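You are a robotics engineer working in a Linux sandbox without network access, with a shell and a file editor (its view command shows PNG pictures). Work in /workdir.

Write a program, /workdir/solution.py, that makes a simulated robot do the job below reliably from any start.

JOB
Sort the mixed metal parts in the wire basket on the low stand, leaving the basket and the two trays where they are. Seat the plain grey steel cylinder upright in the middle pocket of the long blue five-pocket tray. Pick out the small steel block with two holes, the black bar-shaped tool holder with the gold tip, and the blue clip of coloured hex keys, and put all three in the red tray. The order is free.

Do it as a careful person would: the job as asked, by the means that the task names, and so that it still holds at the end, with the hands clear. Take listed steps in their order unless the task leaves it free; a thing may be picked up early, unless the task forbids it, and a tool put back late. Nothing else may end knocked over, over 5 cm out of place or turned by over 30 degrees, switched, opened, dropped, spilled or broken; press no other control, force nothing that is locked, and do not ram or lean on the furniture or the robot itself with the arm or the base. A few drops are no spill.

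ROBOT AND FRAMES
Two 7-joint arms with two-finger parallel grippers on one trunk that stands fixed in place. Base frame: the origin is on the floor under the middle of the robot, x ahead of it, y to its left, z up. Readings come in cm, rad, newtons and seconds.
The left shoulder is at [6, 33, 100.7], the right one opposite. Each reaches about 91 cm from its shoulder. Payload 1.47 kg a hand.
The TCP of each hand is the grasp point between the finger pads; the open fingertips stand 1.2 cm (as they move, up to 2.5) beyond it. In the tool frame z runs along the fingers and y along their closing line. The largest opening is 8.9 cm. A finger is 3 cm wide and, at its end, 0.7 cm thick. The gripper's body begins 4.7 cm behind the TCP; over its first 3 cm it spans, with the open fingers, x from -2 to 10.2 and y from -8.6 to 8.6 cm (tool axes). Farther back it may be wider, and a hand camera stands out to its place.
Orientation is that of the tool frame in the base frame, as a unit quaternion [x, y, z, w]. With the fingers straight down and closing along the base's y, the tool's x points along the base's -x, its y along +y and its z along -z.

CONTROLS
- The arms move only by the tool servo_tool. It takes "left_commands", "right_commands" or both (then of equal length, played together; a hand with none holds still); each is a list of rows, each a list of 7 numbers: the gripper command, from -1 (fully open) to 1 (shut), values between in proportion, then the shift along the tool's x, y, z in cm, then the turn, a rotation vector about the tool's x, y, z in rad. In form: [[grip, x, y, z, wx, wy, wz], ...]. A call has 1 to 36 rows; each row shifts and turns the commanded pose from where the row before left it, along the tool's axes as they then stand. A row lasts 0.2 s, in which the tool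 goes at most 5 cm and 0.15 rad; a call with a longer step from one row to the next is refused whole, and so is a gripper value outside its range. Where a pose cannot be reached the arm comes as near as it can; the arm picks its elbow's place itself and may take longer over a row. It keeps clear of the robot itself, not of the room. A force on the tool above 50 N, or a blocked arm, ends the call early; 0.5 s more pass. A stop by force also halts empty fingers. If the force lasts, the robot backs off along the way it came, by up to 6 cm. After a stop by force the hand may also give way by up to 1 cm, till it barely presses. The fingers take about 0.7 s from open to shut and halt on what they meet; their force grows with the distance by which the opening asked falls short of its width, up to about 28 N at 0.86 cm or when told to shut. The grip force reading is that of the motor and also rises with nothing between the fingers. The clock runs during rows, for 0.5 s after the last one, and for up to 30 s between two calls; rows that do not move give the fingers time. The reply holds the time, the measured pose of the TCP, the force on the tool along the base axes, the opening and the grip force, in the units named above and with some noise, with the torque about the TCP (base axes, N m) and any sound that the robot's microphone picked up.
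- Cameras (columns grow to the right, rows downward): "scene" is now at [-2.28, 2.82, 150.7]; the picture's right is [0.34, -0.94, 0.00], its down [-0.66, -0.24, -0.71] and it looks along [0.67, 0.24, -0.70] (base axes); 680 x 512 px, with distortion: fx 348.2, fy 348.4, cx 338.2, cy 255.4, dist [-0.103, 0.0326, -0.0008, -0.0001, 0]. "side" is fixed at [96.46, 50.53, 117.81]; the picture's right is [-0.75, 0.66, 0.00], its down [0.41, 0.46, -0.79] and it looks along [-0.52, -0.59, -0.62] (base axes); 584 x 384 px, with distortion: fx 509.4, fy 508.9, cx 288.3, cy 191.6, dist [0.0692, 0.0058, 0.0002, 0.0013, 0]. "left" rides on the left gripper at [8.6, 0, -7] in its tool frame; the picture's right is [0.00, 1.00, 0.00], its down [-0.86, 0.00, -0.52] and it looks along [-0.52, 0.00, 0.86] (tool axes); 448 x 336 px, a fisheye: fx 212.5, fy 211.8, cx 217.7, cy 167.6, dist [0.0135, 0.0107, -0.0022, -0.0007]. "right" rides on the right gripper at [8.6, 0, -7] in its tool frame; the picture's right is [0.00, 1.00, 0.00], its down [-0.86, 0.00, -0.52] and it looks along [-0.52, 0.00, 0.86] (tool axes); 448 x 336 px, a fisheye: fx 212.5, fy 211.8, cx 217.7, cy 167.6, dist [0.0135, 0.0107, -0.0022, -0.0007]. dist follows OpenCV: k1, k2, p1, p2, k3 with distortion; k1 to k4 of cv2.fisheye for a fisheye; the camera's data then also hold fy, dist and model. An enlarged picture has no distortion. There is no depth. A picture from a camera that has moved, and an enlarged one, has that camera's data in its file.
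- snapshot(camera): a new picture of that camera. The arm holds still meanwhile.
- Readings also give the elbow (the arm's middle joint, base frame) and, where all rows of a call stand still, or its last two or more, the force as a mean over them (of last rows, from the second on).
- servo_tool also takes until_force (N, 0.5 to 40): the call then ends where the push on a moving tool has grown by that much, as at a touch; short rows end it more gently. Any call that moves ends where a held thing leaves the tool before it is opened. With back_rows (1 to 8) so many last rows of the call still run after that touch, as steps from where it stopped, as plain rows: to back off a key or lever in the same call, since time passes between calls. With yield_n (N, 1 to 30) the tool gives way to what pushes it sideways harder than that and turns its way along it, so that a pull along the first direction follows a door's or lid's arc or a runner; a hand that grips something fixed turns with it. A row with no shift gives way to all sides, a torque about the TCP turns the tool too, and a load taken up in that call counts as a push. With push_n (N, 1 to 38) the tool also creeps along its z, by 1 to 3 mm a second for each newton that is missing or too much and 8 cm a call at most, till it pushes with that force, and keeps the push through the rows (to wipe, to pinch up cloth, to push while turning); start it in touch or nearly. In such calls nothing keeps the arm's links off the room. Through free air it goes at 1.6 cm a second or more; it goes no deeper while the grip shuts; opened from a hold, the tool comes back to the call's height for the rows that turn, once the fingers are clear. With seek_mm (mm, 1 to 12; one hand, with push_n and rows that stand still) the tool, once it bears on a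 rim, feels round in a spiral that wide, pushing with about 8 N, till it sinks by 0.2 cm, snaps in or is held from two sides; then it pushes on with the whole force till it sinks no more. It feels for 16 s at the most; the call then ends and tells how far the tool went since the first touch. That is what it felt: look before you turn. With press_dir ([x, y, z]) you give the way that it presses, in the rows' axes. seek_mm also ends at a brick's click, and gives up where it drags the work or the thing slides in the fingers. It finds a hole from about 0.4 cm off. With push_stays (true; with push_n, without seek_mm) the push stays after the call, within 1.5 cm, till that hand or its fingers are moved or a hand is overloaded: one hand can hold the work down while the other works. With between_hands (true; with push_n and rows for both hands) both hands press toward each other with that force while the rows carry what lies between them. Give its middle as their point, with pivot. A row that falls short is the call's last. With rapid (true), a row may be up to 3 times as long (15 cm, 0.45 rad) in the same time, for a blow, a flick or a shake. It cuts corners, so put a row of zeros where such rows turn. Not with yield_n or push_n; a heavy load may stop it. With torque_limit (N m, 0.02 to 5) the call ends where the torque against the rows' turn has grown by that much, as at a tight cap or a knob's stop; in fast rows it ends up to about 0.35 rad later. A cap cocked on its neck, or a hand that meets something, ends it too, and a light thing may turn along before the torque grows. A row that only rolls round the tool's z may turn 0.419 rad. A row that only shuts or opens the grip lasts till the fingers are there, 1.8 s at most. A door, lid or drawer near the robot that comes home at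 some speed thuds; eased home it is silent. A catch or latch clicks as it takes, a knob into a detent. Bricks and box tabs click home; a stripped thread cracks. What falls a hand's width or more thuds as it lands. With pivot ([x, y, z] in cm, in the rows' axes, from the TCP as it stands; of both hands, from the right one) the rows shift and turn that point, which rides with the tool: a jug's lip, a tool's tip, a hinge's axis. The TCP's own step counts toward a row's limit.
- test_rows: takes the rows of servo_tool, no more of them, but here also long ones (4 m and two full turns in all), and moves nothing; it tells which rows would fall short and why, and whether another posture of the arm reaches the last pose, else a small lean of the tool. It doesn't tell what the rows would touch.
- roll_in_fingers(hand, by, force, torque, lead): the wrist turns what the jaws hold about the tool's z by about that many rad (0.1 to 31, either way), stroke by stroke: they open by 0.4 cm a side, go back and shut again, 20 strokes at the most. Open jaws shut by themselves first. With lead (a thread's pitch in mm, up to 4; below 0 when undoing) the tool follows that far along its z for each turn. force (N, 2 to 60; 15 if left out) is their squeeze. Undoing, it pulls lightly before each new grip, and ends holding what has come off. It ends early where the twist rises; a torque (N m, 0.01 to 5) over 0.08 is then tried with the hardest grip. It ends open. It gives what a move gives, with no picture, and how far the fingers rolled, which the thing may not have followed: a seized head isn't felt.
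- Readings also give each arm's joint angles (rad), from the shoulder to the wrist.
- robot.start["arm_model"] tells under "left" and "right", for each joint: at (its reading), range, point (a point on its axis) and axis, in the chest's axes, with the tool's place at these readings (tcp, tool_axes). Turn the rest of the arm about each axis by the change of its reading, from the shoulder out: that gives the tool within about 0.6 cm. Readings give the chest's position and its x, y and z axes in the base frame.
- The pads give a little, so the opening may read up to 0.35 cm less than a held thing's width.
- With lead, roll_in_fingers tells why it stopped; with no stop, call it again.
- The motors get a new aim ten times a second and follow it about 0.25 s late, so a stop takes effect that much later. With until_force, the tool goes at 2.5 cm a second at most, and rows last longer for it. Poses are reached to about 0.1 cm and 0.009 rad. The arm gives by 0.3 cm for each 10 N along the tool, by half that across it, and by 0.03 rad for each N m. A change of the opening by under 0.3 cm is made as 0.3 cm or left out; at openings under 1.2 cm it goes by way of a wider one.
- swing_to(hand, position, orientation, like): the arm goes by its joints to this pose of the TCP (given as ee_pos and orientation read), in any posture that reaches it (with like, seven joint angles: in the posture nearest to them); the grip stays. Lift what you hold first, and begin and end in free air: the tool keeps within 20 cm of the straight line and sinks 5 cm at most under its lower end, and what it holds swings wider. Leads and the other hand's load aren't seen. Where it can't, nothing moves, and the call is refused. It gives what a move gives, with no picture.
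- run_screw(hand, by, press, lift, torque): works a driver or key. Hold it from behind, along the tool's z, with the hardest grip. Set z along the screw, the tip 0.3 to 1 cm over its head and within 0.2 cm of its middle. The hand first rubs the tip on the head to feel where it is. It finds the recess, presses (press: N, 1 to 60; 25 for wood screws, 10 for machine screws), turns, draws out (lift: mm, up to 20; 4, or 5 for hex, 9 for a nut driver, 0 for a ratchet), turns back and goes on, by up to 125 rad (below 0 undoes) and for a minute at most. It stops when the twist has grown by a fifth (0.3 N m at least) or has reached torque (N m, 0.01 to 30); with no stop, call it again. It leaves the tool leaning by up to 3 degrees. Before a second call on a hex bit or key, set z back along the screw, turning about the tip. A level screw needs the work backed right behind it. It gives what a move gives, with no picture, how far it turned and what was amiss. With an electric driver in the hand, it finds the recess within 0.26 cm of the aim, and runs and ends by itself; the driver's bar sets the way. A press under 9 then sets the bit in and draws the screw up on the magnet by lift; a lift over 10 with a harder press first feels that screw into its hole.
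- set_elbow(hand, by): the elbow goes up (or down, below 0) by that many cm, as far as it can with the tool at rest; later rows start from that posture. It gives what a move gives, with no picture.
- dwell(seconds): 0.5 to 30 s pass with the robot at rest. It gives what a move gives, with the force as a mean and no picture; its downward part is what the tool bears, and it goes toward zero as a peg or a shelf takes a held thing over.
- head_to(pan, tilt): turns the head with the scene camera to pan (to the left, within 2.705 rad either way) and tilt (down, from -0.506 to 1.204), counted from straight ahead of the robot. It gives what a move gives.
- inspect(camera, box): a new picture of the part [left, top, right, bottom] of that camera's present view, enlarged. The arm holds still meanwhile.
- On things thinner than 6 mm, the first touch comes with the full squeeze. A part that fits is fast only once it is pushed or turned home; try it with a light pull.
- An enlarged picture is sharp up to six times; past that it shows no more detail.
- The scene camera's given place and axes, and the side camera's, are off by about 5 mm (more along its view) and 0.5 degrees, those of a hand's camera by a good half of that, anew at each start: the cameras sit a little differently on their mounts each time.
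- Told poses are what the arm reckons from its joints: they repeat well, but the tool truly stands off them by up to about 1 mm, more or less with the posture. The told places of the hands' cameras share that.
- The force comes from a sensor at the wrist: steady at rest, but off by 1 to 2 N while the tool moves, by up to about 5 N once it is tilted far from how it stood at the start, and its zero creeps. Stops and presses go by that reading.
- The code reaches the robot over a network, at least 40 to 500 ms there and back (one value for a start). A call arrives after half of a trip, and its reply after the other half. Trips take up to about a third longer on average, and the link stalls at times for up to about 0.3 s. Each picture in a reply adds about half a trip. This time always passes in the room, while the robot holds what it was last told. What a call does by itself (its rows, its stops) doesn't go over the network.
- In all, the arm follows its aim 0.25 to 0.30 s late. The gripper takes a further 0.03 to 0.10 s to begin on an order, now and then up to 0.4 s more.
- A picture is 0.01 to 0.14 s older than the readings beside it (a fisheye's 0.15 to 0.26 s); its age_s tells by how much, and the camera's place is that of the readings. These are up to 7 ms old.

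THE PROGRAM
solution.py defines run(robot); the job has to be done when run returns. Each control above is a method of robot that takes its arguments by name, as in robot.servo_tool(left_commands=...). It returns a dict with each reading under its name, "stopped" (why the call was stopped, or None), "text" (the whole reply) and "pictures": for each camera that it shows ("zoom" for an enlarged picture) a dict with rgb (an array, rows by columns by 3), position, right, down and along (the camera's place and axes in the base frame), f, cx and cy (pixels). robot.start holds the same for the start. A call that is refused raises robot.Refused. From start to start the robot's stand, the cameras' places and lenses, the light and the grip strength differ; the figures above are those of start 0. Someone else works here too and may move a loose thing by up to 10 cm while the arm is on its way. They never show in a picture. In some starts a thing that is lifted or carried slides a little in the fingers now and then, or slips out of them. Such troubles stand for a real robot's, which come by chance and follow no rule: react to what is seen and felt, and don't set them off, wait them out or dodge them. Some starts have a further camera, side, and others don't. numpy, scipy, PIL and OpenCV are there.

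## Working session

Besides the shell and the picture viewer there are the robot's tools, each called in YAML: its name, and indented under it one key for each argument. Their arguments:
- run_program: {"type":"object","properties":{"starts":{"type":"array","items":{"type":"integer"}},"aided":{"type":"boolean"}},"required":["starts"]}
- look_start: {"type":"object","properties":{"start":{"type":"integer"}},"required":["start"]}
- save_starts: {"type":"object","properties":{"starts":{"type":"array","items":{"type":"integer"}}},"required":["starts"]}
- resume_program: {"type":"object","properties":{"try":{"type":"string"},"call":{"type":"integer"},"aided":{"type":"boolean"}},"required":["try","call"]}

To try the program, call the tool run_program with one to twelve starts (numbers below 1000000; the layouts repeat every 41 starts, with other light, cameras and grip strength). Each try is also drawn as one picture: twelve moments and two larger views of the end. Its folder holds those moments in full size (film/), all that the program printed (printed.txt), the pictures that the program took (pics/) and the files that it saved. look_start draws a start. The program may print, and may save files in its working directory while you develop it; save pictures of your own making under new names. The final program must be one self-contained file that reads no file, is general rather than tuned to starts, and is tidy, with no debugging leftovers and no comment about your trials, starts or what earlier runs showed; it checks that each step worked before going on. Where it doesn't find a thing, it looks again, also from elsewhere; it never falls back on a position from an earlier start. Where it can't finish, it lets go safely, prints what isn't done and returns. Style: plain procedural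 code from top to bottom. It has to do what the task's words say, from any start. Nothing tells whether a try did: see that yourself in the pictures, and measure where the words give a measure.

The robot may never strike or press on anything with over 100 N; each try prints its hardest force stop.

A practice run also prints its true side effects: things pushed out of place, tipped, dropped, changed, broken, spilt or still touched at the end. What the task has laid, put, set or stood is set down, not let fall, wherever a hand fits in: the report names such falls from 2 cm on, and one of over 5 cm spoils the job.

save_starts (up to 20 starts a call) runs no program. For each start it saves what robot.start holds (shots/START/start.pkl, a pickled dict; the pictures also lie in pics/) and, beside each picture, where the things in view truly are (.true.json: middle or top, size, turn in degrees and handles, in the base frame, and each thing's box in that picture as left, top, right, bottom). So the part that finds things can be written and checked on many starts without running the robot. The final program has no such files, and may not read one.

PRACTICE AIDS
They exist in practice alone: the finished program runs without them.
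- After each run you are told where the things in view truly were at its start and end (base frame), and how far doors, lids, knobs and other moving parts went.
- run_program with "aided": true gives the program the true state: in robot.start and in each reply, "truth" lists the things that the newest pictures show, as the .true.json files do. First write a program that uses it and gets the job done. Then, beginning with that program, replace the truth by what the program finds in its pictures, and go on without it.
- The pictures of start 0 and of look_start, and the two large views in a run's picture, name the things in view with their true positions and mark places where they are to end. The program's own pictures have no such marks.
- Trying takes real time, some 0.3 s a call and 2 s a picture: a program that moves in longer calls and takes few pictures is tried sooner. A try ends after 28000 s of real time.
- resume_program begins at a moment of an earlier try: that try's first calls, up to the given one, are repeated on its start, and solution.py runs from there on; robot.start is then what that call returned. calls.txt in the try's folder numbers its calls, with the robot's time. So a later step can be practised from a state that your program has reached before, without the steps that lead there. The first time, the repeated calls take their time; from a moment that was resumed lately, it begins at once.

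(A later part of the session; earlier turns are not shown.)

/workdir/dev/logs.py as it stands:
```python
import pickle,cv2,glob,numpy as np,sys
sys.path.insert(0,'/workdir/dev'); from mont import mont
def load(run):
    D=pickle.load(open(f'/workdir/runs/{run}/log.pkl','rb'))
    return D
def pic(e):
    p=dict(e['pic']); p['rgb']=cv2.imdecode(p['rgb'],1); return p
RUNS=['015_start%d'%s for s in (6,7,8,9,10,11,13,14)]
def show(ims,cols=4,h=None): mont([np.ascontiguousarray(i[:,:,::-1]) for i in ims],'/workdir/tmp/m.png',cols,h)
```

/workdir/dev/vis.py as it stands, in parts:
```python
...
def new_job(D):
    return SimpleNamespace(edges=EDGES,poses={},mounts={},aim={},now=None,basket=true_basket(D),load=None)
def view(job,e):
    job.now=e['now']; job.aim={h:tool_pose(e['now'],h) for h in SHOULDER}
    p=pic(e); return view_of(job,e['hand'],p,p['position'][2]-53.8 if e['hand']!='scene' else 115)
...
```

```bash
cd /workdir; cat src/d_plan.py
```

```text
# ---------------------------------------------------------------- choosing grasps and places


def tightness(spare, enough):
    """A cost that grows from 0 to 1 as the spare room shrinks from enough to nothing."""
    return np.clip(1 - spare / enough, 0, 1) ** 2


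def pad_depth(width, tilt):
    """How far the pads' lowest corner is below the TCP."""
    return fingertip(width) * np.cos(tilt) + PAD_HALF * abs(np.sin(tilt))


def hold_cost(name, size, tool):
    """How poorly the pads hold a thing, given the tool's pose in one of the thing's lying frames."""
    across, along = np.meshgrid(np.linspace(-1.45, 1.45, 15), fingertip(size[1]) - np.linspace(0.1, 4.0, 20))
    pad = carried(tool, np.column_stack([across.ravel(), 0 * across.ravel(), along.ravel()]))[:, [0, 2]]
    face, least = size[[0, 2]] / 2, 2.0
    if name == "cylinder":
        face, least = np.where(face > 2.5, face, 0.3), 1.3
    patch = pad[np.all(np.abs(pad) <= face, axis=1)]
    area = len(patch) * 0.0425
    if area < least:
        return np.inf
    middle = patch.mean(0)
    twist = WEIGHT[name] * abs(middle[0]) / np.linalg.norm(patch - middle, axis=1).mean()
    return np.inf if twist > 18 else twist / 18 + (least / area) ** 2


def holds(name, pose, roll=0.0):
    """The ways in which the pads could take a thing in this pose, with the hand leaning sideways by roll.

    Each has its cost, the tool's pose, the width between the pads, and the thing's pose in the tool's frame.
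    """
    found = []
    for frame, size in lying_frames(name, pose):
        if size[1] > 6:
            continue
        standing = size[2] > 5
        offsets = (-1.2, -0.6, 0.0) if name == "cylinder" and standing else np.arange(-size[0] / 2 - 1, 3, 0.4)
        lifts = (2.4, 3.0) if standing else (0.3, 0.8, 1.3)
        for tilt, offset, lift in product(TILTS, offsets, lifts):
            local = shift(offset, 0, lift + pad_depth(size[1], tilt) - size[2] / 2) @ lean(tilt)
            cost = hold_cost(name, size, local) + 0.3 * abs(tilt) + 4 * abs(roll) + (size[1] > size[0] + 0.1)
            if np.isfinite(cost):
                tool = frame @ raised(turn(x=roll), abs(np.sin(roll)) * (size[1] / 2 + 1.2)) @ local
                found.append(SimpleNamespace(cost=cost, tool=tool, width=size[1],
                                             opening=size[1] + size[2] * abs(np.sin(roll)) * (name != "cylinder"),
                                             held=np.linalg.inv(frame @ local) @ pose))
    return found


def grasps(job, name, hand):
    """Those holds that this hand reaches and has room for, cheapest first, each with the opening to come with."""
    pose = job.poses[name]
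    boxes = surroundings(job, without=[name]) + [(*box, -0.1) for box in thing_boxes(name, pose)]
    found = []
    for roll in (0.0, 0.2, -0.2, 0.4, -0.4):
        options = holds(name, pose, roll)
        tools = np.array([option.tool for option in options])
        reach = spare_reach(hand, tools)
        for play, opening in product((1.6, 0.7), {option.opening for option in options}):
            todo = np.flatnonzero((reach > 0) & [option.opening == opening for option in options])
            room = np.min([hand_gaps(job, hand, raised(tools[todo], rise), opening + spare, boxes)
                           for rise, spare in [(0, 0.3), *product(RISES, [play])]], 0)
            for i, spare in zip(todo[room > 0], room[room > 0]):
                options[i].cost += tightness(reach[i], 1.5) + 0.5 * tightness(spare, 0.3) + 0.5 * (play < 1)
                options[i].play = play
                found.append(options[i])
                reach[i] = -1
        if len(found) > 10:
            break
    return sorted(found, key=lambda grasp: grasp.cost)


def tray_frame(job):
    """A frame on the red tray's floor, with x along the tray and away from the right shoulder."""
    frame = job.poses["red"] @ shift(z=WALL - SIZE["red"][2] / 2)
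    if frame[:3, 0] @ (frame[:3, 3] - SHOULDER["right"]) < 0:
        frame = frame @ turn(z=np.pi)
    return frame


def resting_ways(name, pose):
    """Turns of a thing's own frame that lay it lengthwise along x, the same side up as now if it lies."""
    frames = [(frame, size) for frame, size in lying_frames(name, pose) if size[0] == SIZE[name].max()]
    if frames:
        return [(np.linalg.inv(frame) @ pose, size) for frame, size in frames]
    return [(turn(x=x) @ turn(z=z), SIZE[name]) for x, z in product((0, np.pi), repeat=2)]


def tray_places(job, name):
    """Poses for a part in the red tray, with their costs and the height each is let go above its rest.

    The three parts only just fit side by side: the clip goes forward by one wall, the block back by the
    other, and the holder, nose first, between them. Lower places are always preferred.
    """
    frame, inside = tray_frame(job), SIZE["red"][:2] / 2 - WALL
    others = [(*box, 0.0) for other in PARTS if other != name for box in thing_boxes(other, job.poses[other])]
    side = TRAY_SIDE.get(name, 0)
    poses, costs, drops = [], [], []
    for way, size in resting_ways(name, job.poses[name]):
        length, across = inside[0] - size[0] / 2 - 0.4, inside[1] - size[1] / 2 - 1.9
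        for pitch, yaw in np.radians([(0, 0)] if side else list(product((0, 5, 10), (0, -4, -8)))):
            grid = np.array(list(product(np.linspace(-length, length, 26 if side else 6),
                                         np.linspace(-across, across, 5 if side else 37))))
            low = size[0] / 2 * np.sin(pitch) + size[2] / 2 * np.cos(pitch)
            turned = turn(z=yaw) @ turn(y=pitch) @ way
            level = np.array([frame @ shift(x, y, low) @ turned for x, y in grid])
            rest, spare = np.full(len(grid), 9.0), np.zeros(len(grid))
            for height in np.arange(4.0, -0.01, -0.2):
                room = thing_gaps(name, raised(level, height), others)
                free = (room > -0.08) & ((rest <= height + 0.21) | (height > 3.99))
                rest[free], spare[free] = height, room[free]
            cost = 3 * rest + 6 * pitch + abs(yaw) - 3 * np.minimum(spare, 0.4)
            if side:
                cost += (2.0 if side > 0 else 0.4) * (length - side * grid[:, 0]) + 0.5 * (across - side * grid[:, 1])
            for drop in (0.0, 0.6, 1.2):
                poses += [raised(pose, height + drop) for pose, height in zip(level[rest < 5], rest[rest < 5])]
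                costs += list(cost[rest < 5] + 2 * drop)
                drops += [drop] * np.sum(rest < 5)
    return np.array(poses), np.array(costs), np.array(drops)


def pocket_pose(job):
    """The cylinder's pose when it is seated in the middle pocket."""
    return job.poses["blue"] @ shift(z=POCKET_FLOOR + (SIZE["cylinder"][2] - SIZE["blue"][2]) / 2)


def final_places(job, name):
    if name != "cylinder":
        return tray_places(job, name)
    seat = shift(*pocket_pose(job)[:3, 3])
    poses = np.array([seat @ turn(z=z) @ turn(x=x) for z in np.radians(range(0, 360, 5)) for x in (0, np.pi)])
    return poses, np.zeros(len(poses)), np.zeros(len(poses))


def floor_places(job, name):
    """Free places on the basket's floor for a part, the same side up as now."""
    ways = [turn(), turn(x=np.pi)] if name == "cylinder" else [resting_ways(name, job.poses[name])[0][0]]
    poses = []
    for way, z in product(ways, np.radians(range(0, 360, 30))):
        turned = shift(z=half_height(name, way)) @ turn(z=z) @ way
        poses += [job.basket @ shift(x, y) @ turned for x in np.arange(-22, 23, 1.5) for y in np.arange(-10.5, 11, 1.5)]
    poses = np.array(poses)
    room = thing_gaps(name, poses, surroundings(job, without=[name], room=0.8)[1:])
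    inside_tray = np.all(np.abs((np.linalg.inv(job.poses["red"]) @ poses)[:, :2, 3]) < SIZE["red"][:2] / 2, axis=1)
    keep = (room > 0) & ~inside_tray
    away = np.linalg.norm(poses[keep, :2, 3] - job.poses[name][:2, 3], axis=1)
    return poses[keep], 0.03 * away + tightness(room[keep], 1.5), np.zeros(keep.sum())


def best_pairs(job, name, hand, options, places, count=1):
    """The cheapest pairs of a hold and a place at which the hand also reaches, fits and can open."""
    poses, place_costs, drops = places
    if not options or not len(poses):
        return []
    boxes = surroundings(job, without=[name], room=0.1)
    pairs = []
    for g, grasp in enumerate(options):
        tools = poses @ np.linalg.inv(grasp.held)
        reach = spare_reach(hand, tools)
        swing = np.arccos(np.clip(tools[:, :3, 1] @ grasp.tool[:3, 1], -1, 1))
        cost = grasp.cost + place_costs + 0.7 * tightness(reach, 1.0) + 0.1 * swing
        pairs += [np.column_stack([cost, 0 * cost + g, np.arange(len(poses))])[reach > 0]]
    pairs = np.concatenate(pairs)
    pairs = pairs[np.argsort(pairs[:, 0])][:150000]
    to_tool = np.linalg.inv([option.held for option in options])
    found = []
    for start in range(0, len(pairs), 1500):
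        if len(found) >= count and found[count - 1].cost < pairs[start, 0] + 0.2:
            break
        costs, g, p = pairs[start:start + 1500].T
        g, p = g.astype(int), p.astype(int)
        tools, widths = poses[p] @ to_tool[g], np.array([options[k].width for k in g])
        room = np.full(len(g), 9.0)
        for width, rise in product(set(widths), RISES):
            todo = (widths == width) & (room > 0)
            room[todo] = np.minimum(room[todo], hand_gaps(job, hand, raised(tools[todo], rise), width + RELEASE, boxes))
        found += [SimpleNamespace(cost=costs[i] + tightness(room[i], 0.3), hand=hand, grasp=options[g[i]],
                                  tool=tools[i], pose=poses[p[i]], drop=drops[p[i]]) for i in np.flatnonzero(room > 0)]
        found.sort(key=lambda pair: pair.cost)
    return found[:count]


def relay_places(job, name, ideal):
    """Places on the basket's floor from which a part can be taken with one of the ideal holds."""
    poses, costs, drops = floor_places(job, name)
    onward = np.full(len(poses), np.inf)
    boxes = surroundings(job, without=[name])
    for pair in ideal[:3]:
        for flip in (turn(), turn(z=np.pi), turn(x=np.pi), turn(y=np.pi)):
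            tools = poses @ flip @ np.linalg.inv(pair.grasp.held)
            reach = spare_reach(pair.hand, tools)
            todo = np.flatnonzero(reach > 0.5)
            room = np.min([hand_gaps(job, pair.hand, raised(tools[todo], rise), pair.grasp.width + 2.6, boxes)
                           for rise in (0.6, HOVER)], 0)
            cost = pair.cost - ideal[0].cost + tightness(reach[todo], 2.5) + tightness(room, 0.8)
            onward[todo] = np.minimum(onward[todo], np.where(room > 0, cost, np.inf))
    keep = np.isfinite(onward)
    return poses[keep], (costs + onward)[keep], drops[keep]


def plan_part(job, name, tolerance):
    """The next move for a part: to its final place, or to a stop from which that can be done much better."""
    def cheapest(options, places, count=1):
        pairs = [pair for hand in SHOULDER for pair in best_pairs(job, name, hand, options[hand], places, count)]
        return sorted(pairs, key=lambda pair: pair.cost)

    options = {hand: grasps(job, name, hand) for hand in SHOULDER}
    places = final_places(job, name)
    direct = cheapest(options, places)
    ideal = cheapest(dict.fromkeys(SHOULDER, holds(name, job.poses[name])), places, 10)
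    if direct and (not ideal or direct[0].cost < ideal[0].cost + tolerance):
        return direct[0], None
    stops = relay_places(job, name, ideal)
    relay = cheapest({hand: options[hand][:150] for hand in SHOULDER}, stops)
    if relay:
        return relay[0], stops
    if direct:
        return direct[0], None
    raise Trouble(f"there is no way to move the {WORDS[name]}")


def plan_slide(job, name):
    """How to slide a part that lies in the red tray over to its wall, to make room for the next one.

    The hand either closes on wall and part together, one finger outside, or pushes with shut fingers.
    """
    side, frame = TRAY_SIDE[name], tray_frame(job)
    lying = np.linalg.inv(frame) @ job.poses[name]
    corners = carried(lying, CORNERS * SIZE[name] / 2)
    width = SIZE[name][np.abs(lying[1, :3]).argmax()]
    outside, far = SIZE["red"][1] / 2, (side * corners[:, 1]).min()
    span = outside - far + 0.8
    squeeze = (outside + 0.4 - span / 2, span), (outside - (width + WALL) / 2, width + WALL)
    push = (far - FINGER - 0.4, 0.0), (outside - WALL - width - FINGER + 0.15, 0.0)
    boxes, beside = surroundings(job, room=0.1), surroundings(job, without=["red", name], room=0.1)
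    best = None
    for hand, way, tilt, x, lift in product(SHOULDER, (squeeze, push), TILTS, np.arange(-7, 7, 0.3), (0.3, 0.8, 1.3)):
        (first, wide), (last, narrow) = way
        tip = x + fingertip(narrow) * np.sin(tilt) + PAD_HALF * np.cos(tilt) * np.array([-1, 1])
        overlap = min(tip[1], corners[:, 0].max()) - max(tip[0], corners[:, 0].min())
        cost = 0.15 * abs(tip.mean() - lying[0, 3]) + 0.3 * (abs(tilt) + lift) - 0.5 * overlap + (way is push)
        if wide > FULL_OPENING or overlap < 1 or lift + 0.8 + 0.6 * (way is push) > corners[:, 2].max():
            continue
        start, end = (frame @ shift(x, side * y, lift + pad_depth(narrow, tilt)) @ lean(tilt) for y in (first, last))
        reach = spare_reach(hand, [start, end]).min()
        if reach > 0 and (not best or cost < best.cost):
            room = min(hand_gaps(job, hand, [raised(start, rise) for rise in RISES], wide, boxes).min(),
                       hand_gaps(job, hand, [raised(end, rise) for rise in RISES], min(narrow + 0.8, wide), beside).min())
            cost += tightness(reach, 0.5) + tightness(room, 0.3)
            if room > 0 and (not best or cost < best.cost):
                best = SimpleNamespace(cost=cost, hand=hand, start=start, end=end, wide=wide, narrow=narrow)
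    return best
```

```bash
cd /workdir; cat src/e_move.py; cat src/g_task.py
```

```text
# ---------------------------------------------------------------- moving


def tool_pose(reading, hand):
    pose = shift(*reading[hand + "_ee_pos"])
    pose[:3, :3] = Rotation.from_quat(reading[hand + "_orientation"]).as_matrix()
    return pose


def grip_command(opening):
    return float(np.clip(1 - 2 * opening / FULL_OPENING, -1, 1))


def set_opening(job, hand, opening):
    """Open or close the fingers, and tell how far apart they are then."""
    job.opening[hand] = opening
    job.now = job.robot.servo_tool(**{hand + "_commands": [[grip_command(opening)] + [0.0] * 6] * 3})
    return job.now[hand + "_width"]


def move(job, hand, way, guard=None, step=3.0, opening=None):
    """Go straight through the poses of the way, and tell whether the last one was reached.

    With a guard, the hand stops where it meets that force. With an opening, the fingers go there meanwhile.
    """
    poses = [job.aim[hand]]
    for goal in way:
        poses += between(poses[-1], goal, step, 0.12)
    openings = np.linspace(job.opening[hand], job.opening[hand] if opening is None else opening, len(poses))
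    job.opening[hand] = openings[-1]
    rows = []
    for before, after, width in zip(poses, poses[1:] + poses[-1:], [*openings[1:], openings[-1]]):
        rows.append([grip_command(width), *map(float, difference(np.eye(4), np.linalg.inv(before) @ after))])
    for first in range(0, len(rows), 36):
        job.now = job.robot.servo_tool(**{hand + "_commands": rows[first:first + 36]},
                                       **({"until_force": guard} if guard else {}))
        if job.now["stopped"]:
            break
    error = difference(tool_pose(job.now, hand), way[-1])
    arrived = not job.now["stopped"] and np.linalg.norm(error[:3]) < 0.5 and np.linalg.norm(error[3:]) < 0.03
    job.aim[hand] = way[-1] if arrived else tool_pose(job.now, hand)
    if job.load and job.load.hand == hand:
        job.poses[job.load.name] = job.aim[hand] @ job.load.held
        if abs(job.now[hand + "_width"] - job.load.width) > 0.5:
            raise Trouble(f"the {WORDS[job.load.name]} has slipped from the fingers")
    return arrived


def route(job, hand, goal):
    """The lowest way up, across and down that the arm reaches and that keeps hand and load clear."""
    start, load = job.aim[hand], job.load if job.load and job.load.hand == hand else None
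    width, joints = load.width if load else job.opening[hand], np.array(job.now[hand + "_joint angles"])

    def clear(poses, room):
        boxes = surroundings(job, without=[load.name] if load else [], room=room)
        spare = min(spare_reach(hand, poses).min() + 0.2, hand_gaps(job, hand, poses, width, boxes).min() + 0.1)
        return spare > 0 and (not load or thing_gaps(load.name, poses @ load.held, boxes).min() > 0)

    for lift, inward, about in product(np.arange(0, 20), (0, 4, 8), (0, np.pi)):
        level = max(start[2, 3], goal[2, 3]) + lift
        first, last = raised(start, level - start[2, 3]), raised(goal, level - goal[2, 3])
        middle = nudged(first, difference(first, last) / 2)
        middle = nudged(middle, np.r_[inward * unit(SHOULDER[hand] - middle[:3, 3]) * [1, 1, 0], 0, 0, about])
        across = [first] + between(first, middle, 1.5, 0.1) + between(middle, last, 1.5, 0.1)
        upright = [raised(end, rise) for end in (start, goal) for rise in np.arange(HOVER, level - end[2, 3], 1.5)]
        way = [first, middle, last, goal]
        if clear(np.array(across), 0.9) and clear(np.array(upright + [first]), 0.0):
            if arm_room(job, hand, joints, [start] + way) > min(0.0, arm_room(job, hand, joints, [start] * 2) - 0.1):
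                return way
    raise Trouble(f"the {hand} hand finds no free way")


def travel(job, hand, goal):
    """Go to a pose by a free route, feeling the way wherever the hand is down among the things."""
    way = route(job, hand, goal)
    low = job.basket[2, 3] + 12
    if way[0][2, 3] < low:
        legs = [(way[:1], None), (way[1:], BUMP)]
    elif goal[2, 3] < low:
        legs = [(way[:3] + [raised(goal, low - goal[2, 3])], None), ([goal], BUMP)]
    else:
        legs = [(way, None)]
    for leg, guard in legs:
        if not move(job, hand, leg, guard):
            raise Trouble(f"the {hand} hand was stopped on its way")


def swing(job, hand, tool, like):
    job.now = job.robot.swing_to(hand=hand, position=tool[:3, 3].tolist(), like=list(map(float, like)),
                                 orientation=Rotation.from_matrix(tool[:3, :3]).as_quat().tolist())
    job.aim[hand] = tool_pose(job.now, hand)


def approach(job, hand, work, opening):
    """Go to the first of the poses of some work; high above it, set the elbow so that the wrist stays clear in all."""
    gate = raised(work[0], job.basket[2, 3] + GATE_HEIGHT - work[0][2, 3])
    travel(job, hand, gate)
    if hand not in job.calibrated:
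        calibrate(job, hand)
    set_opening(job, hand, opening)
    joints = np.array(job.now[hand + "_joint angles"])
    options = [joints] + postures(job, hand, joints)
    rooms = np.array([arm_room(job, hand, option, [gate] + work) for option in options])
    best = np.argmax(np.minimum(rooms, 2.0) - [0.6 * abs(option[2]) + 0.3 * (option is not joints) for option in options])
    print('    posture', rooms.round(1), [round(o[2], 2) for o in options], best)
    if rooms[best] < 0:
        raise Trouble(f"the {hand} wrist would come too near the basket")
    if best:
        swing(job, hand, gate, options[best])
    travel(job, hand, work[0])


def rise(job, hand, height=HOVER):
    if not move(job, hand, [raised(job.aim[hand], height)], step=1.0):
        raise Trouble(f"the {hand} hand was stopped on its way up")


def lower(job, hand, tool, beyond):
    """Go down to a pose, and up to so far beyond, until something is felt; tell how high above it that is."""
    if move(job, hand, [raised(tool, 0.6)], TOUCH, step=0.4):
        move(job, hand, [raised(tool, -beyond)], TOUCH, step=0.12)
    return job.aim[hand][2, 3] - tool[2, 3]


def parked(hand):
    return shift(42, SHOULDER[hand][1], PARK_HEIGHT) @ lean(0)


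def ready_arms(job):
    """Lift both hands, draw them back out of the head's view, and turn their cameras ahead."""
    for hand in SHOULDER:
        rise(job, hand, max(PARK_HEIGHT - job.aim[hand][2, 3], 0))
    for hand in SHOULDER:
        move(job, hand, [shift(*(parked(hand) - job.aim[hand])[:3, 3]) @ job.aim[hand]])
        swing(job, hand, parked(hand), ELBOW_UP)


def use_hand(job, hand):
    """Only one hand is over the basket at a time."""
    if job.hand != hand:
        travel(job, job.hand, parked(job.hand))
        job.hand = hand

# ---------------------------------------------------------------- the steps of the job


def take(job, name, plan):
    """Look once more from above the part, go down, shut the fingers on it and lift it a little."""
    hand, grasp = plan.hand, plan.grasp
    use_hand(job, hand)
    opening = grasp.opening + grasp.play
    on_part = np.linalg.inv(job.poses[name]) @ grasp.tool
    above = raised(grasp.tool, HOVER)
    approach(job, hand, [above, grasp.tool, above, raised(plan.tool, HOVER), plan.tool], opening)
    confirm(job, hand, name)
    tool = job.poses[name] @ on_part
    if not move(job, hand, [raised(tool, HOVER), tool], TOUCH, step=0.5):
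        raise Trouble(f"the hand met something on its way down to the {WORDS[name]}")
    width = set_opening(job, hand, 0.0)
    if abs(width - grasp.width) > 0.35:
        set_opening(job, hand, opening)
        raise Trouble(f"the fingers did not close on the {WORDS[name]} as they should")
    job.load = SimpleNamespace(name=name, hand=hand, held=grasp.held, width=grasp.width, tool=tool, cost=0.0)
    rise(job, hand, 1.8)
    look_at_load(job)


def release(job, play):
    hand, width = job.load.hand, job.load.width
    job.load = None
    set_opening(job, hand, width + play)
    rise(job, hand)


def aim_at(job, places, limit):
    """The best of the places for the load as it now sits in the fingers."""
    load = job.load
    load.tool = job.aim[load.hand]
    pairs = best_pairs(job, load.name, load.hand, [load], places)
    if not pairs or pairs[0].cost > limit:
        raise Trouble(f"the {WORDS[load.name]} has shifted too far in the fingers")
    return pairs[0]


def put_in_tray(job, plan):
    name, hand = job.load.name, job.load.hand
    travel(job, hand, raised(plan.tool, HOVER + 0.4))
    look_at_load(job, "red")
    plan = aim_at(job, tray_places(job, name), plan.cost - plan.grasp.cost + 2.5)
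    tool, way = plan.tool, [raised(plan.tool, HOVER + 0.4)]
    if name == "holder":
        # The gap is narrow: come down clear of the clip, then lean on the clip's side to miss the block.
        aside = tray_frame(job)[:3, 1] * TRAY_SIDE["keys"]
        wide, tool = shift(*(-0.35 * aside)) @ tool, shift(*(0.1 * aside)) @ tool
        way = [raised(wide, HOVER + 0.4), raised(wide, 1.15), raised(tool, 1.05)]
    if not move(job, hand, way, TOUCH, step=0.5) or lower(job, hand, tool, 0.0 if plan.drop else 0.5) > 0.6:
        raise Trouble(f"the {WORDS[name]} met something on its way into the tray")
    release(job, RELEASE)


def put_in_pocket(job, plan):
    """Line the cylinder up with the pocket in one picture and lower it; if it lands on a wall, try again."""
    hand = job.load.hand
    travel(job, hand, raised(plan.tool, 2.4))
    for aside in [(0, 0), (0, 0), (0.18, 0), (-0.18, 0), (0, 0.18), (0, -0.18)]:
        look_at_load(job, "blue")
        tool = shift(*(job.poses["blue"][:3, :2] @ aside)) @ aim_at(job, final_places(job, "cylinder"), 3.0).tool
        if move(job, hand, [raised(tool, 1.8)], TOUCH, step=0.3) and lower(job, hand, tool, 0.5) < 0.5:
            release(job, 1.6)
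            return
        rise(job, hand, 0.8)
    raise Trouble("the cylinder does not go into the pocket")


def put_on_floor(job, plan, places):
    hand = job.load.hand
    travel(job, hand, raised(plan.tool, 2.4))
    look_at_load(job)
    tool = aim_at(job, places, np.inf).tool
    travel(job, hand, raised(tool, 2.0))
    lower(job, hand, tool, 1.0)
    release(job, RELEASE)


def move_part(job, name):
    """Take a part one move nearer to where it belongs."""
    job.tries[name] += 1
    plan, stops = plan_part(job, name, 0.7 * job.tries[name] ** 2)
    note(job, name, plan, stops)
    take(job, name, plan)
    if stops is not None:
        put_on_floor(job, plan, stops)
    elif name == "cylinder":
        put_in_pocket(job, plan)
    else:
        put_in_tray(job, plan)


def slide_part(job, name):
    job.slides[name] += 1
    plan = plan_slide(job, name)
    if not plan:
        return
    hand = plan.hand
    use_hand(job, hand)
    on_tray = np.linalg.inv(job.poses["red"]) @ [plan.start, plan.end]
    approach(job, hand, [raised(plan.start, HOVER + 0.4), plan.start, plan.end], plan.wide)
    confirm(job, hand, "red")
    start, end = job.poses["red"] @ on_tray
    if not move(job, hand, [raised(start, HOVER + 0.4), start], TOUCH, step=0.4):
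        raise Trouble(f"the hand met something beside the {WORDS[name]}")
    move(job, hand, [end], BUMP, step=0.2, opening=max(plan.narrow - 0.3, 0))
    if plan.narrow:
        set_opening(job, hand, plan.narrow + 0.8)
    else:
        move(job, hand, [nudged(end, 0.2 * difference(end, start))])
    rise(job, hand)


def recover(job):
    """After a trouble: set down whatever is still held, and lift the hand clear."""
    hand, load = job.hand, job.load
    if load and abs(job.now[hand + "_width"] - load.width) > 0.5:
        job.load = None
    try:
        if job.load:
            places = floor_places(job, load.name)
            put_on_floor(job, aim_at(job, places, np.inf), places)
        else:
            rise(job, hand)
    except Trouble as trouble:
        print("Trouble:", trouble)
        load, job.load = job.load, None
        if load and job.now[hand + "_width"] > 1:
            move(job, hand, [raised(job.aim[hand], job.basket[2, 3] + 2.5 - job.aim[hand][2, 3])], TOUCH, step=0.3)
            set_opening(job, hand, job.now[hand + "_width"] + RELEASE)
        move(job, hand, [raised(job.aim[hand], HOVER)], step=1.0)


def tray_corners(job, name):
    return carried(np.linalg.inv(tray_frame(job)) @ job.poses[name], CORNERS * SIZE[name] / 2)


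def is_placed(job, name):
    if name == "cylinder":
        off = job.poses[name][:3, 3] - pocket_pose(job)[:3, 3]
        return np.hypot(off[0], off[1]) < 0.5 and abs(off[2]) < 0.6 and abs(job.poses[name][2, 2]) > 0.99
    corners = tray_corners(job, name)
    return np.all(np.abs(corners[:, :2]) < SIZE["red"][:2] / 2 + 0.1) and corners[:, 2].mean() < SIZE["red"][2]


def next_step(job):
    """The step to do next and the part that it is for, or None when nothing more can be done."""
    waiting = [name for name in PARTS if not is_placed(job, name)]
    for name, side in TRAY_SIDE.items():
        gap = SIZE["red"][1] / 2 - WALL - np.max(side * tray_corners(job, name)[:, 1])
        if name not in waiting and "holder" in waiting and gap > 0.3 and job.slides[name] < 2:
            return slide_part, name
    waiting = [name for name in waiting if job.tries[name] < 8]
    return (move_part, min(waiting, key=lambda name: job.tries[name] // 4)) if waiting else None


def run(robot):
    job = SimpleNamespace(robot=watch(robot), now=robot.start, hand="right", load=None, basket=None, poses={},
                          aim={hand: tool_pose(robot.start, hand) for hand in SHOULDER},
                          opening=dict.fromkeys(SHOULDER, FULL_OPENING), calibrated=set(),
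                          tries=dict.fromkeys(PARTS, 0), slides=dict.fromkeys(PARTS, 0))
    try:
        ready_arms(job)
        find_basket(job)
        for _ in range(14):
            survey(job)
            step = next_step(job)
            if not step:
                break
            try:
                step[0](job, step[1])
            except Trouble as trouble:
                print("Trouble:", trouble, job.now["stopped"], job.now["time"])
                recover(job)
        travel(job, job.hand, parked(job.hand))
        print("Not done:", [name for name in PARTS if not is_placed(job, name)])
    finally:
        finish(job)
```

```bash
cd /workdir; cat dev/stub.py; cat dev/build_aided.sh; cat dev/vis.py; cat dev/t_survey.py; cat dev/t_load.py
```

```text
# ---------------------------------------------------------------- DEV: truth instead of vision
import pickle, io
LOG=[]
TRUE={"hex key set":("keys",0),"spare chuck jaw":("block",-90),"turning tool holder":("holder",-90),"steel blank":("cylinder",0),"reject tray":("red",0),"pocket tray":("blue",0)}
def things(r):
    T=r['truth']; return T['things'] if isinstance(T,dict) else T
def true_poses(r):
    out={}
    for t in things(r):
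        if t['name'] in TRUE:
            n,a=TRUE[t['name']]; P=shift(*t['centre'])@turn(z=np.radians(t['yaw']+a))
            if n=='holder': P=P@shift(-.1,0,-.15)
            out[n]=(P,t)
        if t['name']=='blue tray third pocket' and 'blue' not in out: out['blue']=(shift(*t['top'])@turn(z=np.radians(t['yaw']))@shift(z=.4),dict(t,tilt=0))
    return out
def camera_pose(picture):
    pose = shift(*picture["position"])
    pose[:3, :3] = np.column_stack([picture["right"], picture["down"], picture["along"]])
    return pose
def keep(job,tag,hand,r,key='zoom'):
    p=dict(r['pictures'][key]); p['rgb']=cv2.imencode('.png',p['rgb'])[1]
    LOG.append(dict(tag=tag,hand=hand,pic=p,truth=r.get('truth'),now={k:v for k,v in job.now.items() if k not in('pictures','truth','arm_model','text')},load=job.load and dict(vars(job.load)),poses=dict(job.poses)))
    return r
def zoom(job, hand, points, tag):
    lens = job.robot.start["pictures"][hand]
    mount=np.linalg.inv(tool_pose(job.robot.start,hand))@camera_pose(lens)
    local = carried(np.linalg.inv(job.aim[hand] @ mount), points)
    angle = np.arctan2(np.linalg.norm(local[:, :2], axis=1), local[:, 2])
    pixels = [lens["cx"], lens["cy"]] + lens["f"] * angle[:, None] * unit(local[:, :2])
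    frame = np.array(lens["rgb"].shape[1::-1])
    low, high = np.maximum(pixels.min(0), 0), np.minimum(pixels.max(0), frame)
    side = int(np.clip((high - low).max(), 100, 300))
    corner = np.clip((low + high - side) / 2, 0, frame - side).astype(int)
    return keep(job,tag,hand,job.robot.inspect(camera=hand, box=[*corner.tolist(), *(corner + side).tolist()]))
def uvz(job,P):
    L=np.linalg.inv(job.basket)@P; return f'(u{-L[0,3]:.1f} v{L[1,3]:.1f} z{L[2,3]:.1f} az{np.degrees(heading(P)):.0f} t{np.degrees(np.arcsin(P[2,0])):.0f})'
def watch(robot):
    class W:
        def __getattr__(s,k):
            f=getattr(robot,k)
            if k not in('servo_tool','swing_to'): return f
            def g(**kw):
                r=f(**kw)
                extra=[a for a in r if 'leant' in a or 'sound' in a or 'heard' in a or 'short' in a]
                if extra: print('   !!',r['time'],[(a,r[a]) for a in extra])
                return r
            return g
    return W()
def note(job,name,plan,stops):
    print(f"t={job.now['time']} {name} {plan.hand} {'final' if stops is None else 'relay'} cost {plan.cost:.2f} pick",uvz(job,plan.grasp.tool),'place',uvz(job,plan.tool),'drop',plan.drop)
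def update(job,r,skip=None):
    moved=[]
    for n,(P,t) in true_poses(r).items():
        if n==skip: continue
        if n in job.poses and np.linalg.norm(job.poses[n][:3,3]-P[:3,3])>0.7: moved.append(n); print('   moved',n,uvz(job,job.poses[n]),'->',uvz(job,P),'tilt',t['tilt'])
        elif t['tilt']>3: print('   tilted',n,uvz(job,P),t['tilt'])
        if n=='cylinder' and n in job.poses: P[:3,:3]=job.poses[n][:3,:3]
        if n in job.poses and P[:3,0]@job.poses[n][:3,0]<0 and n!='holder': P=P@turn(z=np.pi)
        job.poses[n]=P
    return moved
def find_basket(job):
    job.now=job.robot.head_to(pan=0.0,tilt=0.9)
    r=keep(job,'head','scene',job.robot.snapshot(camera='scene'),'scene')
    keep(job,'headzoom','scene',job.robot.inspect(camera='scene',box=[190,130,470,340]))
    T={t['name']:t for t in things(job.robot.start)}; k=T['blue tray third pocket']['top']
    b=dict(centre=min(((66.96,3.07),(74.03,-4.0),(74.03,3.07),(70.495,-0.465)),key=lambda c:np.hypot(c[0]-k[0],c[1]-k[1])),yaw=135)
    job.basket=shift(b['centre'][0],b['centre'][1],53.8)@turn(z=np.radians(b['yaw']-180)); update(job,r)
def viewpoint(job,x,y=-12):
    tool=job.basket@shift(x,y,26)@turn(z=np.pi/2)@lean(np.radians(25))
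    while spare_reach('right',tool)[0]<2: tool=shift(*unit(SHOULDER['right']-tool[:3,3])*[1,1,0])@tool
    return tool
def calibrate(job,hand):
    set_opening(job,hand,FULL_OPENING)
    zoom(job,hand,carried(job.aim[hand],CORNERS*[2,5.6,2]),'fingers'); job.calibrated.add(hand)
def survey(job):
    hand='right'; use_hand(job,hand)
    for x in (6,-9):
        travel(job,hand,viewpoint(job,x))
        if x==6: set_opening(job,hand,FULL_OPENING)
        if hand not in job.calibrated: calibrate(job,hand)
        if len(LOG)<8: keep(job,'wide',hand,job.robot.snapshot(camera=hand),hand)
        for s in (1,-1):
            update(job,zoom(job,hand,carried(job.basket,CORNERS*[14,15,0]+[s*11,0,2]),'survey'))
    F=np.linalg.inv(tray_frame(job))
    print(f"t={job.now['time']} survey red",uvz(job,job.poses['red']),'blue',uvz(job,job.poses['blue']),'in tray',{n:(F@job.poses[n])[:3,3].round(1).tolist() for n in PARTS[:3] if is_placed(job,n)})
def around(job,name,margin): return carried(job.poses[name],CORNERS*(SIZE[name]/2+[margin,margin,0]))
def confirm(job,hand,name):
    if name in update(job,zoom(job,hand,around(job,name,2.5),'confirm '+name)): raise Trouble(name+' has been moved')
    print('    J',job.now[hand+'_joint angles'])
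def look_at_load(job,beside=None):
    load=job.load; pts=around(job,load.name,1.5)
    if beside=='red': pts=np.r_[pts,around(job,'red',1)]
    if beside=='blue': pts=np.r_[pts,carried(job.poses['blue'],CORNERS*[9,3.5,1])]
    r=zoom(job,load.hand,pts,'load '+load.name); update(job,r,load.name)
    T=true_poses(r)
    if load.name in T:
        P,t=T[load.name]; tool=tool_pose(job.now,load.hand)
        print('    in hand',load.name,(np.linalg.inv(tool)@P)[:3,3].round(2),'planned',load.held[:3,3].round(2),'tilt',t['tilt'],'F',job.now[load.hand+'_force'],'J',job.now[load.hand+'_joint angles'])
        load.held=load.held.copy(); load.held[:3,3]=(np.linalg.inv(tool)@P)[:3,3]
def finish(job):
    pickle.dump(dict(log=LOG,start={k:v for k,v in job.robot.start.items() if k!='pictures'},lens={k:{a:b for a,b in v.items() if a!='rgb'} for k,v in job.robot.start['pictures'].items()}),open('log.pkl','wb'))
cd /workdir; cat src/a_head.py src/b_geom.py src/d_plan.py src/e_move.py dev/stub.py src/g_task.py > solution.py
"""offline harness for vision"""
import sys,time; sys.path.insert(0,'/workdir/dev')
from logs import *
for f in ('a_head','b_geom','c_vision','d_plan','e_move'): exec(compile(open(f'/workdir/src/{f}.py').read(),f'/workdir/src/{f}.py','exec'))
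np.set_printoptions(precision=2,suppress=True,linewidth=200)
TRUE={"hex key set":("keys",0),"spare chuck jaw":("block",-90),"turning tool holder":("holder",-90),"steel blank":("cylinder",0),"reject tray":("red",0),"pocket tray":("blue",0)}
def truth(e):
    out={}; tilt={}
    T=e['truth']; T=T['things'] if isinstance(T,dict) else T
    for t in T:
        if t['name'] in TRUE:
            n,a=TRUE[t['name']]; P=shift(*t['centre'])@turn(z=np.radians(t['yaw']+a))
            if n=='holder': P=P@shift(-.1,0,-.15)
            out[n]=P; tilt[n]=t['tilt']
    return out,tilt
EDGES=edge_models()
STANDS=((66.96,3.07),(74.03,-4.0),(74.03,3.07),(70.495,-0.465))
def true_basket(D):
    e=[e for e in D['log'] if e['tag']=='survey'][0]; k=truth(e)[0]['blue'][:2,3]
    c=min(STANDS,key=lambda c:np.hypot(*(k-c))); return shift(*c,53.8)@turn(z=-np.pi/4)
def new_job(D):
    return SimpleNamespace(edges=EDGES,poses={},mounts={},aim={},now=None,basket=true_basket(D),load=None)
def view(job,e):
    job.now=e['now']; job.aim={h:tool_pose(e['now'],h) for h in SHOULDER}
    p=pic(e); return view_of(job,e['hand'],p,p['position'][2]-53.8 if e['hand']!='scene' else 115)
def draw(job,v,poses,zoom=2,crop=None):
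    im=cv2.resize(np.clip(v.rgb*255,0,255).astype(np.uint8),None,fx=zoom,fy=zoom,interpolation=cv2.INTER_CUBIC); allp=[]
    for n,P in poses.items():
        pts,nor,_,_=job.edges[n.rstrip('_')]; pts,nor=carried(P,pts),nor@P[:3,:3].T
        fr=np.sum(nor[:,:2]*unit(pts-v.pose[:3,3])[:,None],-1)<0; b=np.sum(nor[:,0]*nor[:,1],-1)
        seen=(fr[:,0]!=fr[:,1])|(fr.all(1)&((b<.5)|(b>.999)))
        px=(project(v.picture,v.pose,pts[seen])+.5)*zoom-.5; allp.append(px)
        for x,y in px:
            if abs(x)<9999 and abs(y)<9999: cv2.circle(im,(int(round(x)),int(round(y))),0 if zoom<4 else 1,(255,0,255) if n[-1]=='_' else (0,255,0),-1)
    if crop:
        px=np.concatenate(allp); a=np.maximum(px.min(0)-crop*zoom,0).astype(int); b=(px.max(0)+crop*zoom).astype(int); im=im[a[1]:b[1],a[0]:b[0]]
    return im
exec(open('/workdir/dev/vis.py').read())
M=pickle.load(open('tmp/mounts.pkl','rb'))
ORDER=("blue","red","cylinder","keys","holder","block")
def err(n,P,T):
    d=P[:3,3]-T[:3,3]; a=0 if n=='cylinder' else (np.degrees(heading(P)-heading(T))+90)%180-90
    tilt=np.degrees(np.arccos(min(np.abs(P[2,:3]).max(),1)))
    return d,a,tilt
if __name__=='__main__':
  runs=sys.argv[1].split(','); which=eval(sys.argv[2]) if len(sys.argv)>2 else None; ims=[]
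  for run in runs:
    D=load(run); job=new_job(D); job.mounts={h:M[run,h] for h in SHOULDER}
    S=[e for e in D['log'] if e['tag']=='survey']; last=None
    for k in range(len(S)//4):
        if which and k not in which: continue
        E=S[4*k:4*k+4]; t0=time.time(); V=[view(job,e) for e in E]; T={};tl={}
        for e in E: a,b=truth(e); T.update(a); tl.update(b)
        job.poses={}; line=f'{run[4:]} {k:2d}'
        for n in ORDER:
            P,sc=locate(job,V,n,None); job.poses[n]=P; d,a,t=err(n,P,T[n]); bad=np.linalg.norm(d)>.25 or abs(a)>2 or abs(t-tl[n])>4
            line+=f' | {n[:3]} {sc:.2f} '+(f'**{d} a{a:.0f} t{t:.0f}/{tl[n]}' if bad else f'{np.linalg.norm(d):.2f}')
        print(line,f'{time.time()-t0:.1f}s',flush=True)
        if which: ims+=[draw(job,v,job.poses,2) for v in V]
  if ims: show(ims[:8],4)
exec(open('/workdir/dev/vis.py').read())
M=pickle.load(open('tmp/mounts.pkl','rb')); ims=[]
for run in sys.argv[1].split(','):
    D=load(run); job=new_job(D); job.mounts={h:M[run,h] for h in SHOULDER}
    for i,e in enumerate(D['log']):
        if e['tag'][:4]=='load':
            n=e['tag'][5:]; v=view(job,e); T,tl=truth(e); job.poses={k:p for k,p in T.items() if k!=n}; tool=job.aim[e['hand']]; t0=time.time()
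            if n not in T: continue
            P0=tool@e['load']['held']; P0=max((P0@turn(z=z) for z in (0,np.pi)),key=lambda P:match(job,[v],n,fit(job,[v],n,P,FLAT)))
            P,sc=locate_held(job,v,n,tool,P0); F=shift(*T[n][:3,3])@turn(z=heading(tool))
            tilt=lambda P:np.degrees(np.arccos(min(abs(P[2,2]),1)))
            print(run[4:],i,n,'prior',(np.linalg.inv(F)@P0)[:3,3],'%.0f'%tilt(P0),'fit',(np.linalg.inv(F)@P)[:3,3],'%.0f/%d'%(tilt(P),tl[n]),'%.2f'%sc,'loose'*int(abs(P[2,3]-P0[2,3])>.01),'%.1fs'%(time.time()-t0),flush=True)
```

```bash
cd /workdir; cat dev/logs.py; ls dev runs tmp | head -150; python3 - <<'E'
exec(open('/workdir/dev/vis.py').read())
for run in ('016_start3','016_start6'):
    D=load(run)
    print(run,[(e['tag'],e['hand']) for e in D['log']])
    print(D['lens']['scene'].keys())
    print(D['start'].keys())
E
```

```text
import pickle,cv2,glob,numpy as np,sys
sys.path.insert(0,'/workdir/dev'); from mont import mont
def load(run):
    D=pickle.load(open(f'/workdir/runs/{run}/log.pkl','rb'))
    return D
def pic(e):
    p=dict(e['pic']); p['rgb']=cv2.imdecode(p['rgb'],1); return p
RUNS=['015_start%d'%s for s in (6,7,8,9,10,11,13,14)]
def show(ims,cols=4,h=None): mont([np.ascontiguousarray(i[:,:,::-1]) for i in ims],'/workdir/tmp/m.png',cols,h)
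dev:
build_aided.sh
common.py
e1.py
e2.py
e3.py
e4.py
e5.py
e6.py
e7.py
e8.py
exp.py
fk.py
grid.py
logs.py
mont.py
offline.py
stub.py
summ.py
t_load.py
t_survey.py
tri.py
truemount.py
vis.py

runs:
003_start2
004_start2
005_start2
006_start0
007_start0
008_start0
009_start2
010_start2
011_start2
012_start2
012_start3
012_start4
012_start5
013_start3
014_start3
015_start10
015_start11
015_start13
015_start14
015_start6
015_start7
015_start8
015_start9
016_start13
016_start3
016_start6
016_start9

tmp:
a.png
a.py
b.png
b.py
c.png
c.py
d.py
dbg.py
e.py
f.py
m.png
m2.png
mounts.pkl
o1
o1.txt
o2
o2.txt
src_v1
016_start3 [('head', 'scene'), ('head', 'scene'), ('fingers', 'left'), ('fingers', 'left'), ('fingers', 'left'), ('fingers', 'right'), ('fingers', 'right'), ('fingers', 'right'), ('wide', 'right'), ('survey', 'right'), ('wide', 'right'), ('survey', 'right'), ('wide', 'right'), ('survey', 'right')]
dict_keys(['position', 'right', 'down', 'along', 'f', 'cx', 'cy', 'fy', 'dist', 'model', 'age_s'])
dict_keys(['stopped', 'text', 'time', 'left_ee_pos', 'left_orientation', 'left_force', 'left_ft_torque', 'left_width', 'left_gripper_force', 'left_joint angles', 'left_elbow', 'right_ee_pos', 'right_orientation', 'right_force', 'right_ft_torque', 'right_width', 'right_gripper_force', 'right_joint angles', 'right_elbow', 'chest position', 'chest axes', 'head pan, tilt', 'truth', 'arm_model'])
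016_start6 [('head', 'scene'), ('head', 'scene'), ('fingers', 'left'), ('fingers', 'left'), ('fingers', 'left'), ('fingers', 'right'), ('fingers', 'right'), ('fingers', 'right'), ('wide', 'right'), ('survey', 'right'), ('wide', 'right'), ('survey', 'right'), ('wide', 'right'), ('survey', 'right')]
dict_keys(['position', 'right', 'down', 'along', 'f', 'cx', 'cy', 'fy', 'dist', 'model', 'age_s'])
dict_keys(['stopped', 'text', 'time', 'left_ee_pos', 'left_orientation', 'left_force', 'left_ft_torque', 'left_width', 'left_gripper_force', 'left_joint angles', 'left_elbow', 'right_ee_pos', 'right_orientation', 'right_force', 'right_ft_torque', 'right_width', 'right_gripper_force', 'right_joint angles', 'right_elbow', 'chest position', 'chest axes', 'head pan, tilt', 'truth', 'arm_model'])
```

```bash
cd /workdir; cat dev/e8.py; cat > tmp/a.py <<'E'
exec(open('/workdir/dev/vis.py').read())
ims=[]
for run in ('016_start3','016_start6','016_start9','016_start13'):
    D=load(run); job=new_job(D); e=D['log'][1]; v=view(job,e)
    ims.append(pic(e)['rgb'])
    if run in('016_start3','016_start13'):
        ims.append(np.repeat((v.maps[...,5]*255).astype(np.uint8)[...,None],3,2))
show(ims,3)
E
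python3 tmp/a.py
```

```text
def run(robot):
    job = SimpleNamespace(robot=robot, now=robot.start, hand="right", load=None, basket=None, poses={},
                          aim={hand: tool_pose(robot.start, hand) for hand in SHOULDER}, opening=dict.fromkeys(SHOULDER, FULL_OPENING))
    ready_arms(job)
    job.now=job.robot.head_to(pan=0.0,tilt=0.9)
    keep(job,'head','scene',robot.inspect(camera='scene',box=[0,0,680,512]))
    keep(job,'head','scene',robot.inspect(camera='scene',box=[113,85,567,427]))
    for hand in SHOULDER:
        for t in (0,.4,.75):
            move(job,hand,[parked(hand)@turn(y=t)])
            keep(job,'fingers',hand,robot.inspect(camera=hand,box=[78,56,358,336]))
        move(job,hand,[parked(hand)])
    job.basket=shift(70,0,53.8)@turn(z=-np.pi/4)
    for x in (0,-12,12):
        move(job,'right',[raised(viewpoint(job,x,-8),8),viewpoint(job,x,-8)])
        keep(job,'wide','right',robot.snapshot(camera='right'),'right')
        zoom(job,'right',carried(job.basket,CORNERS*[15,16,0]+[x,0,2]),'survey')
    finish(job)
```

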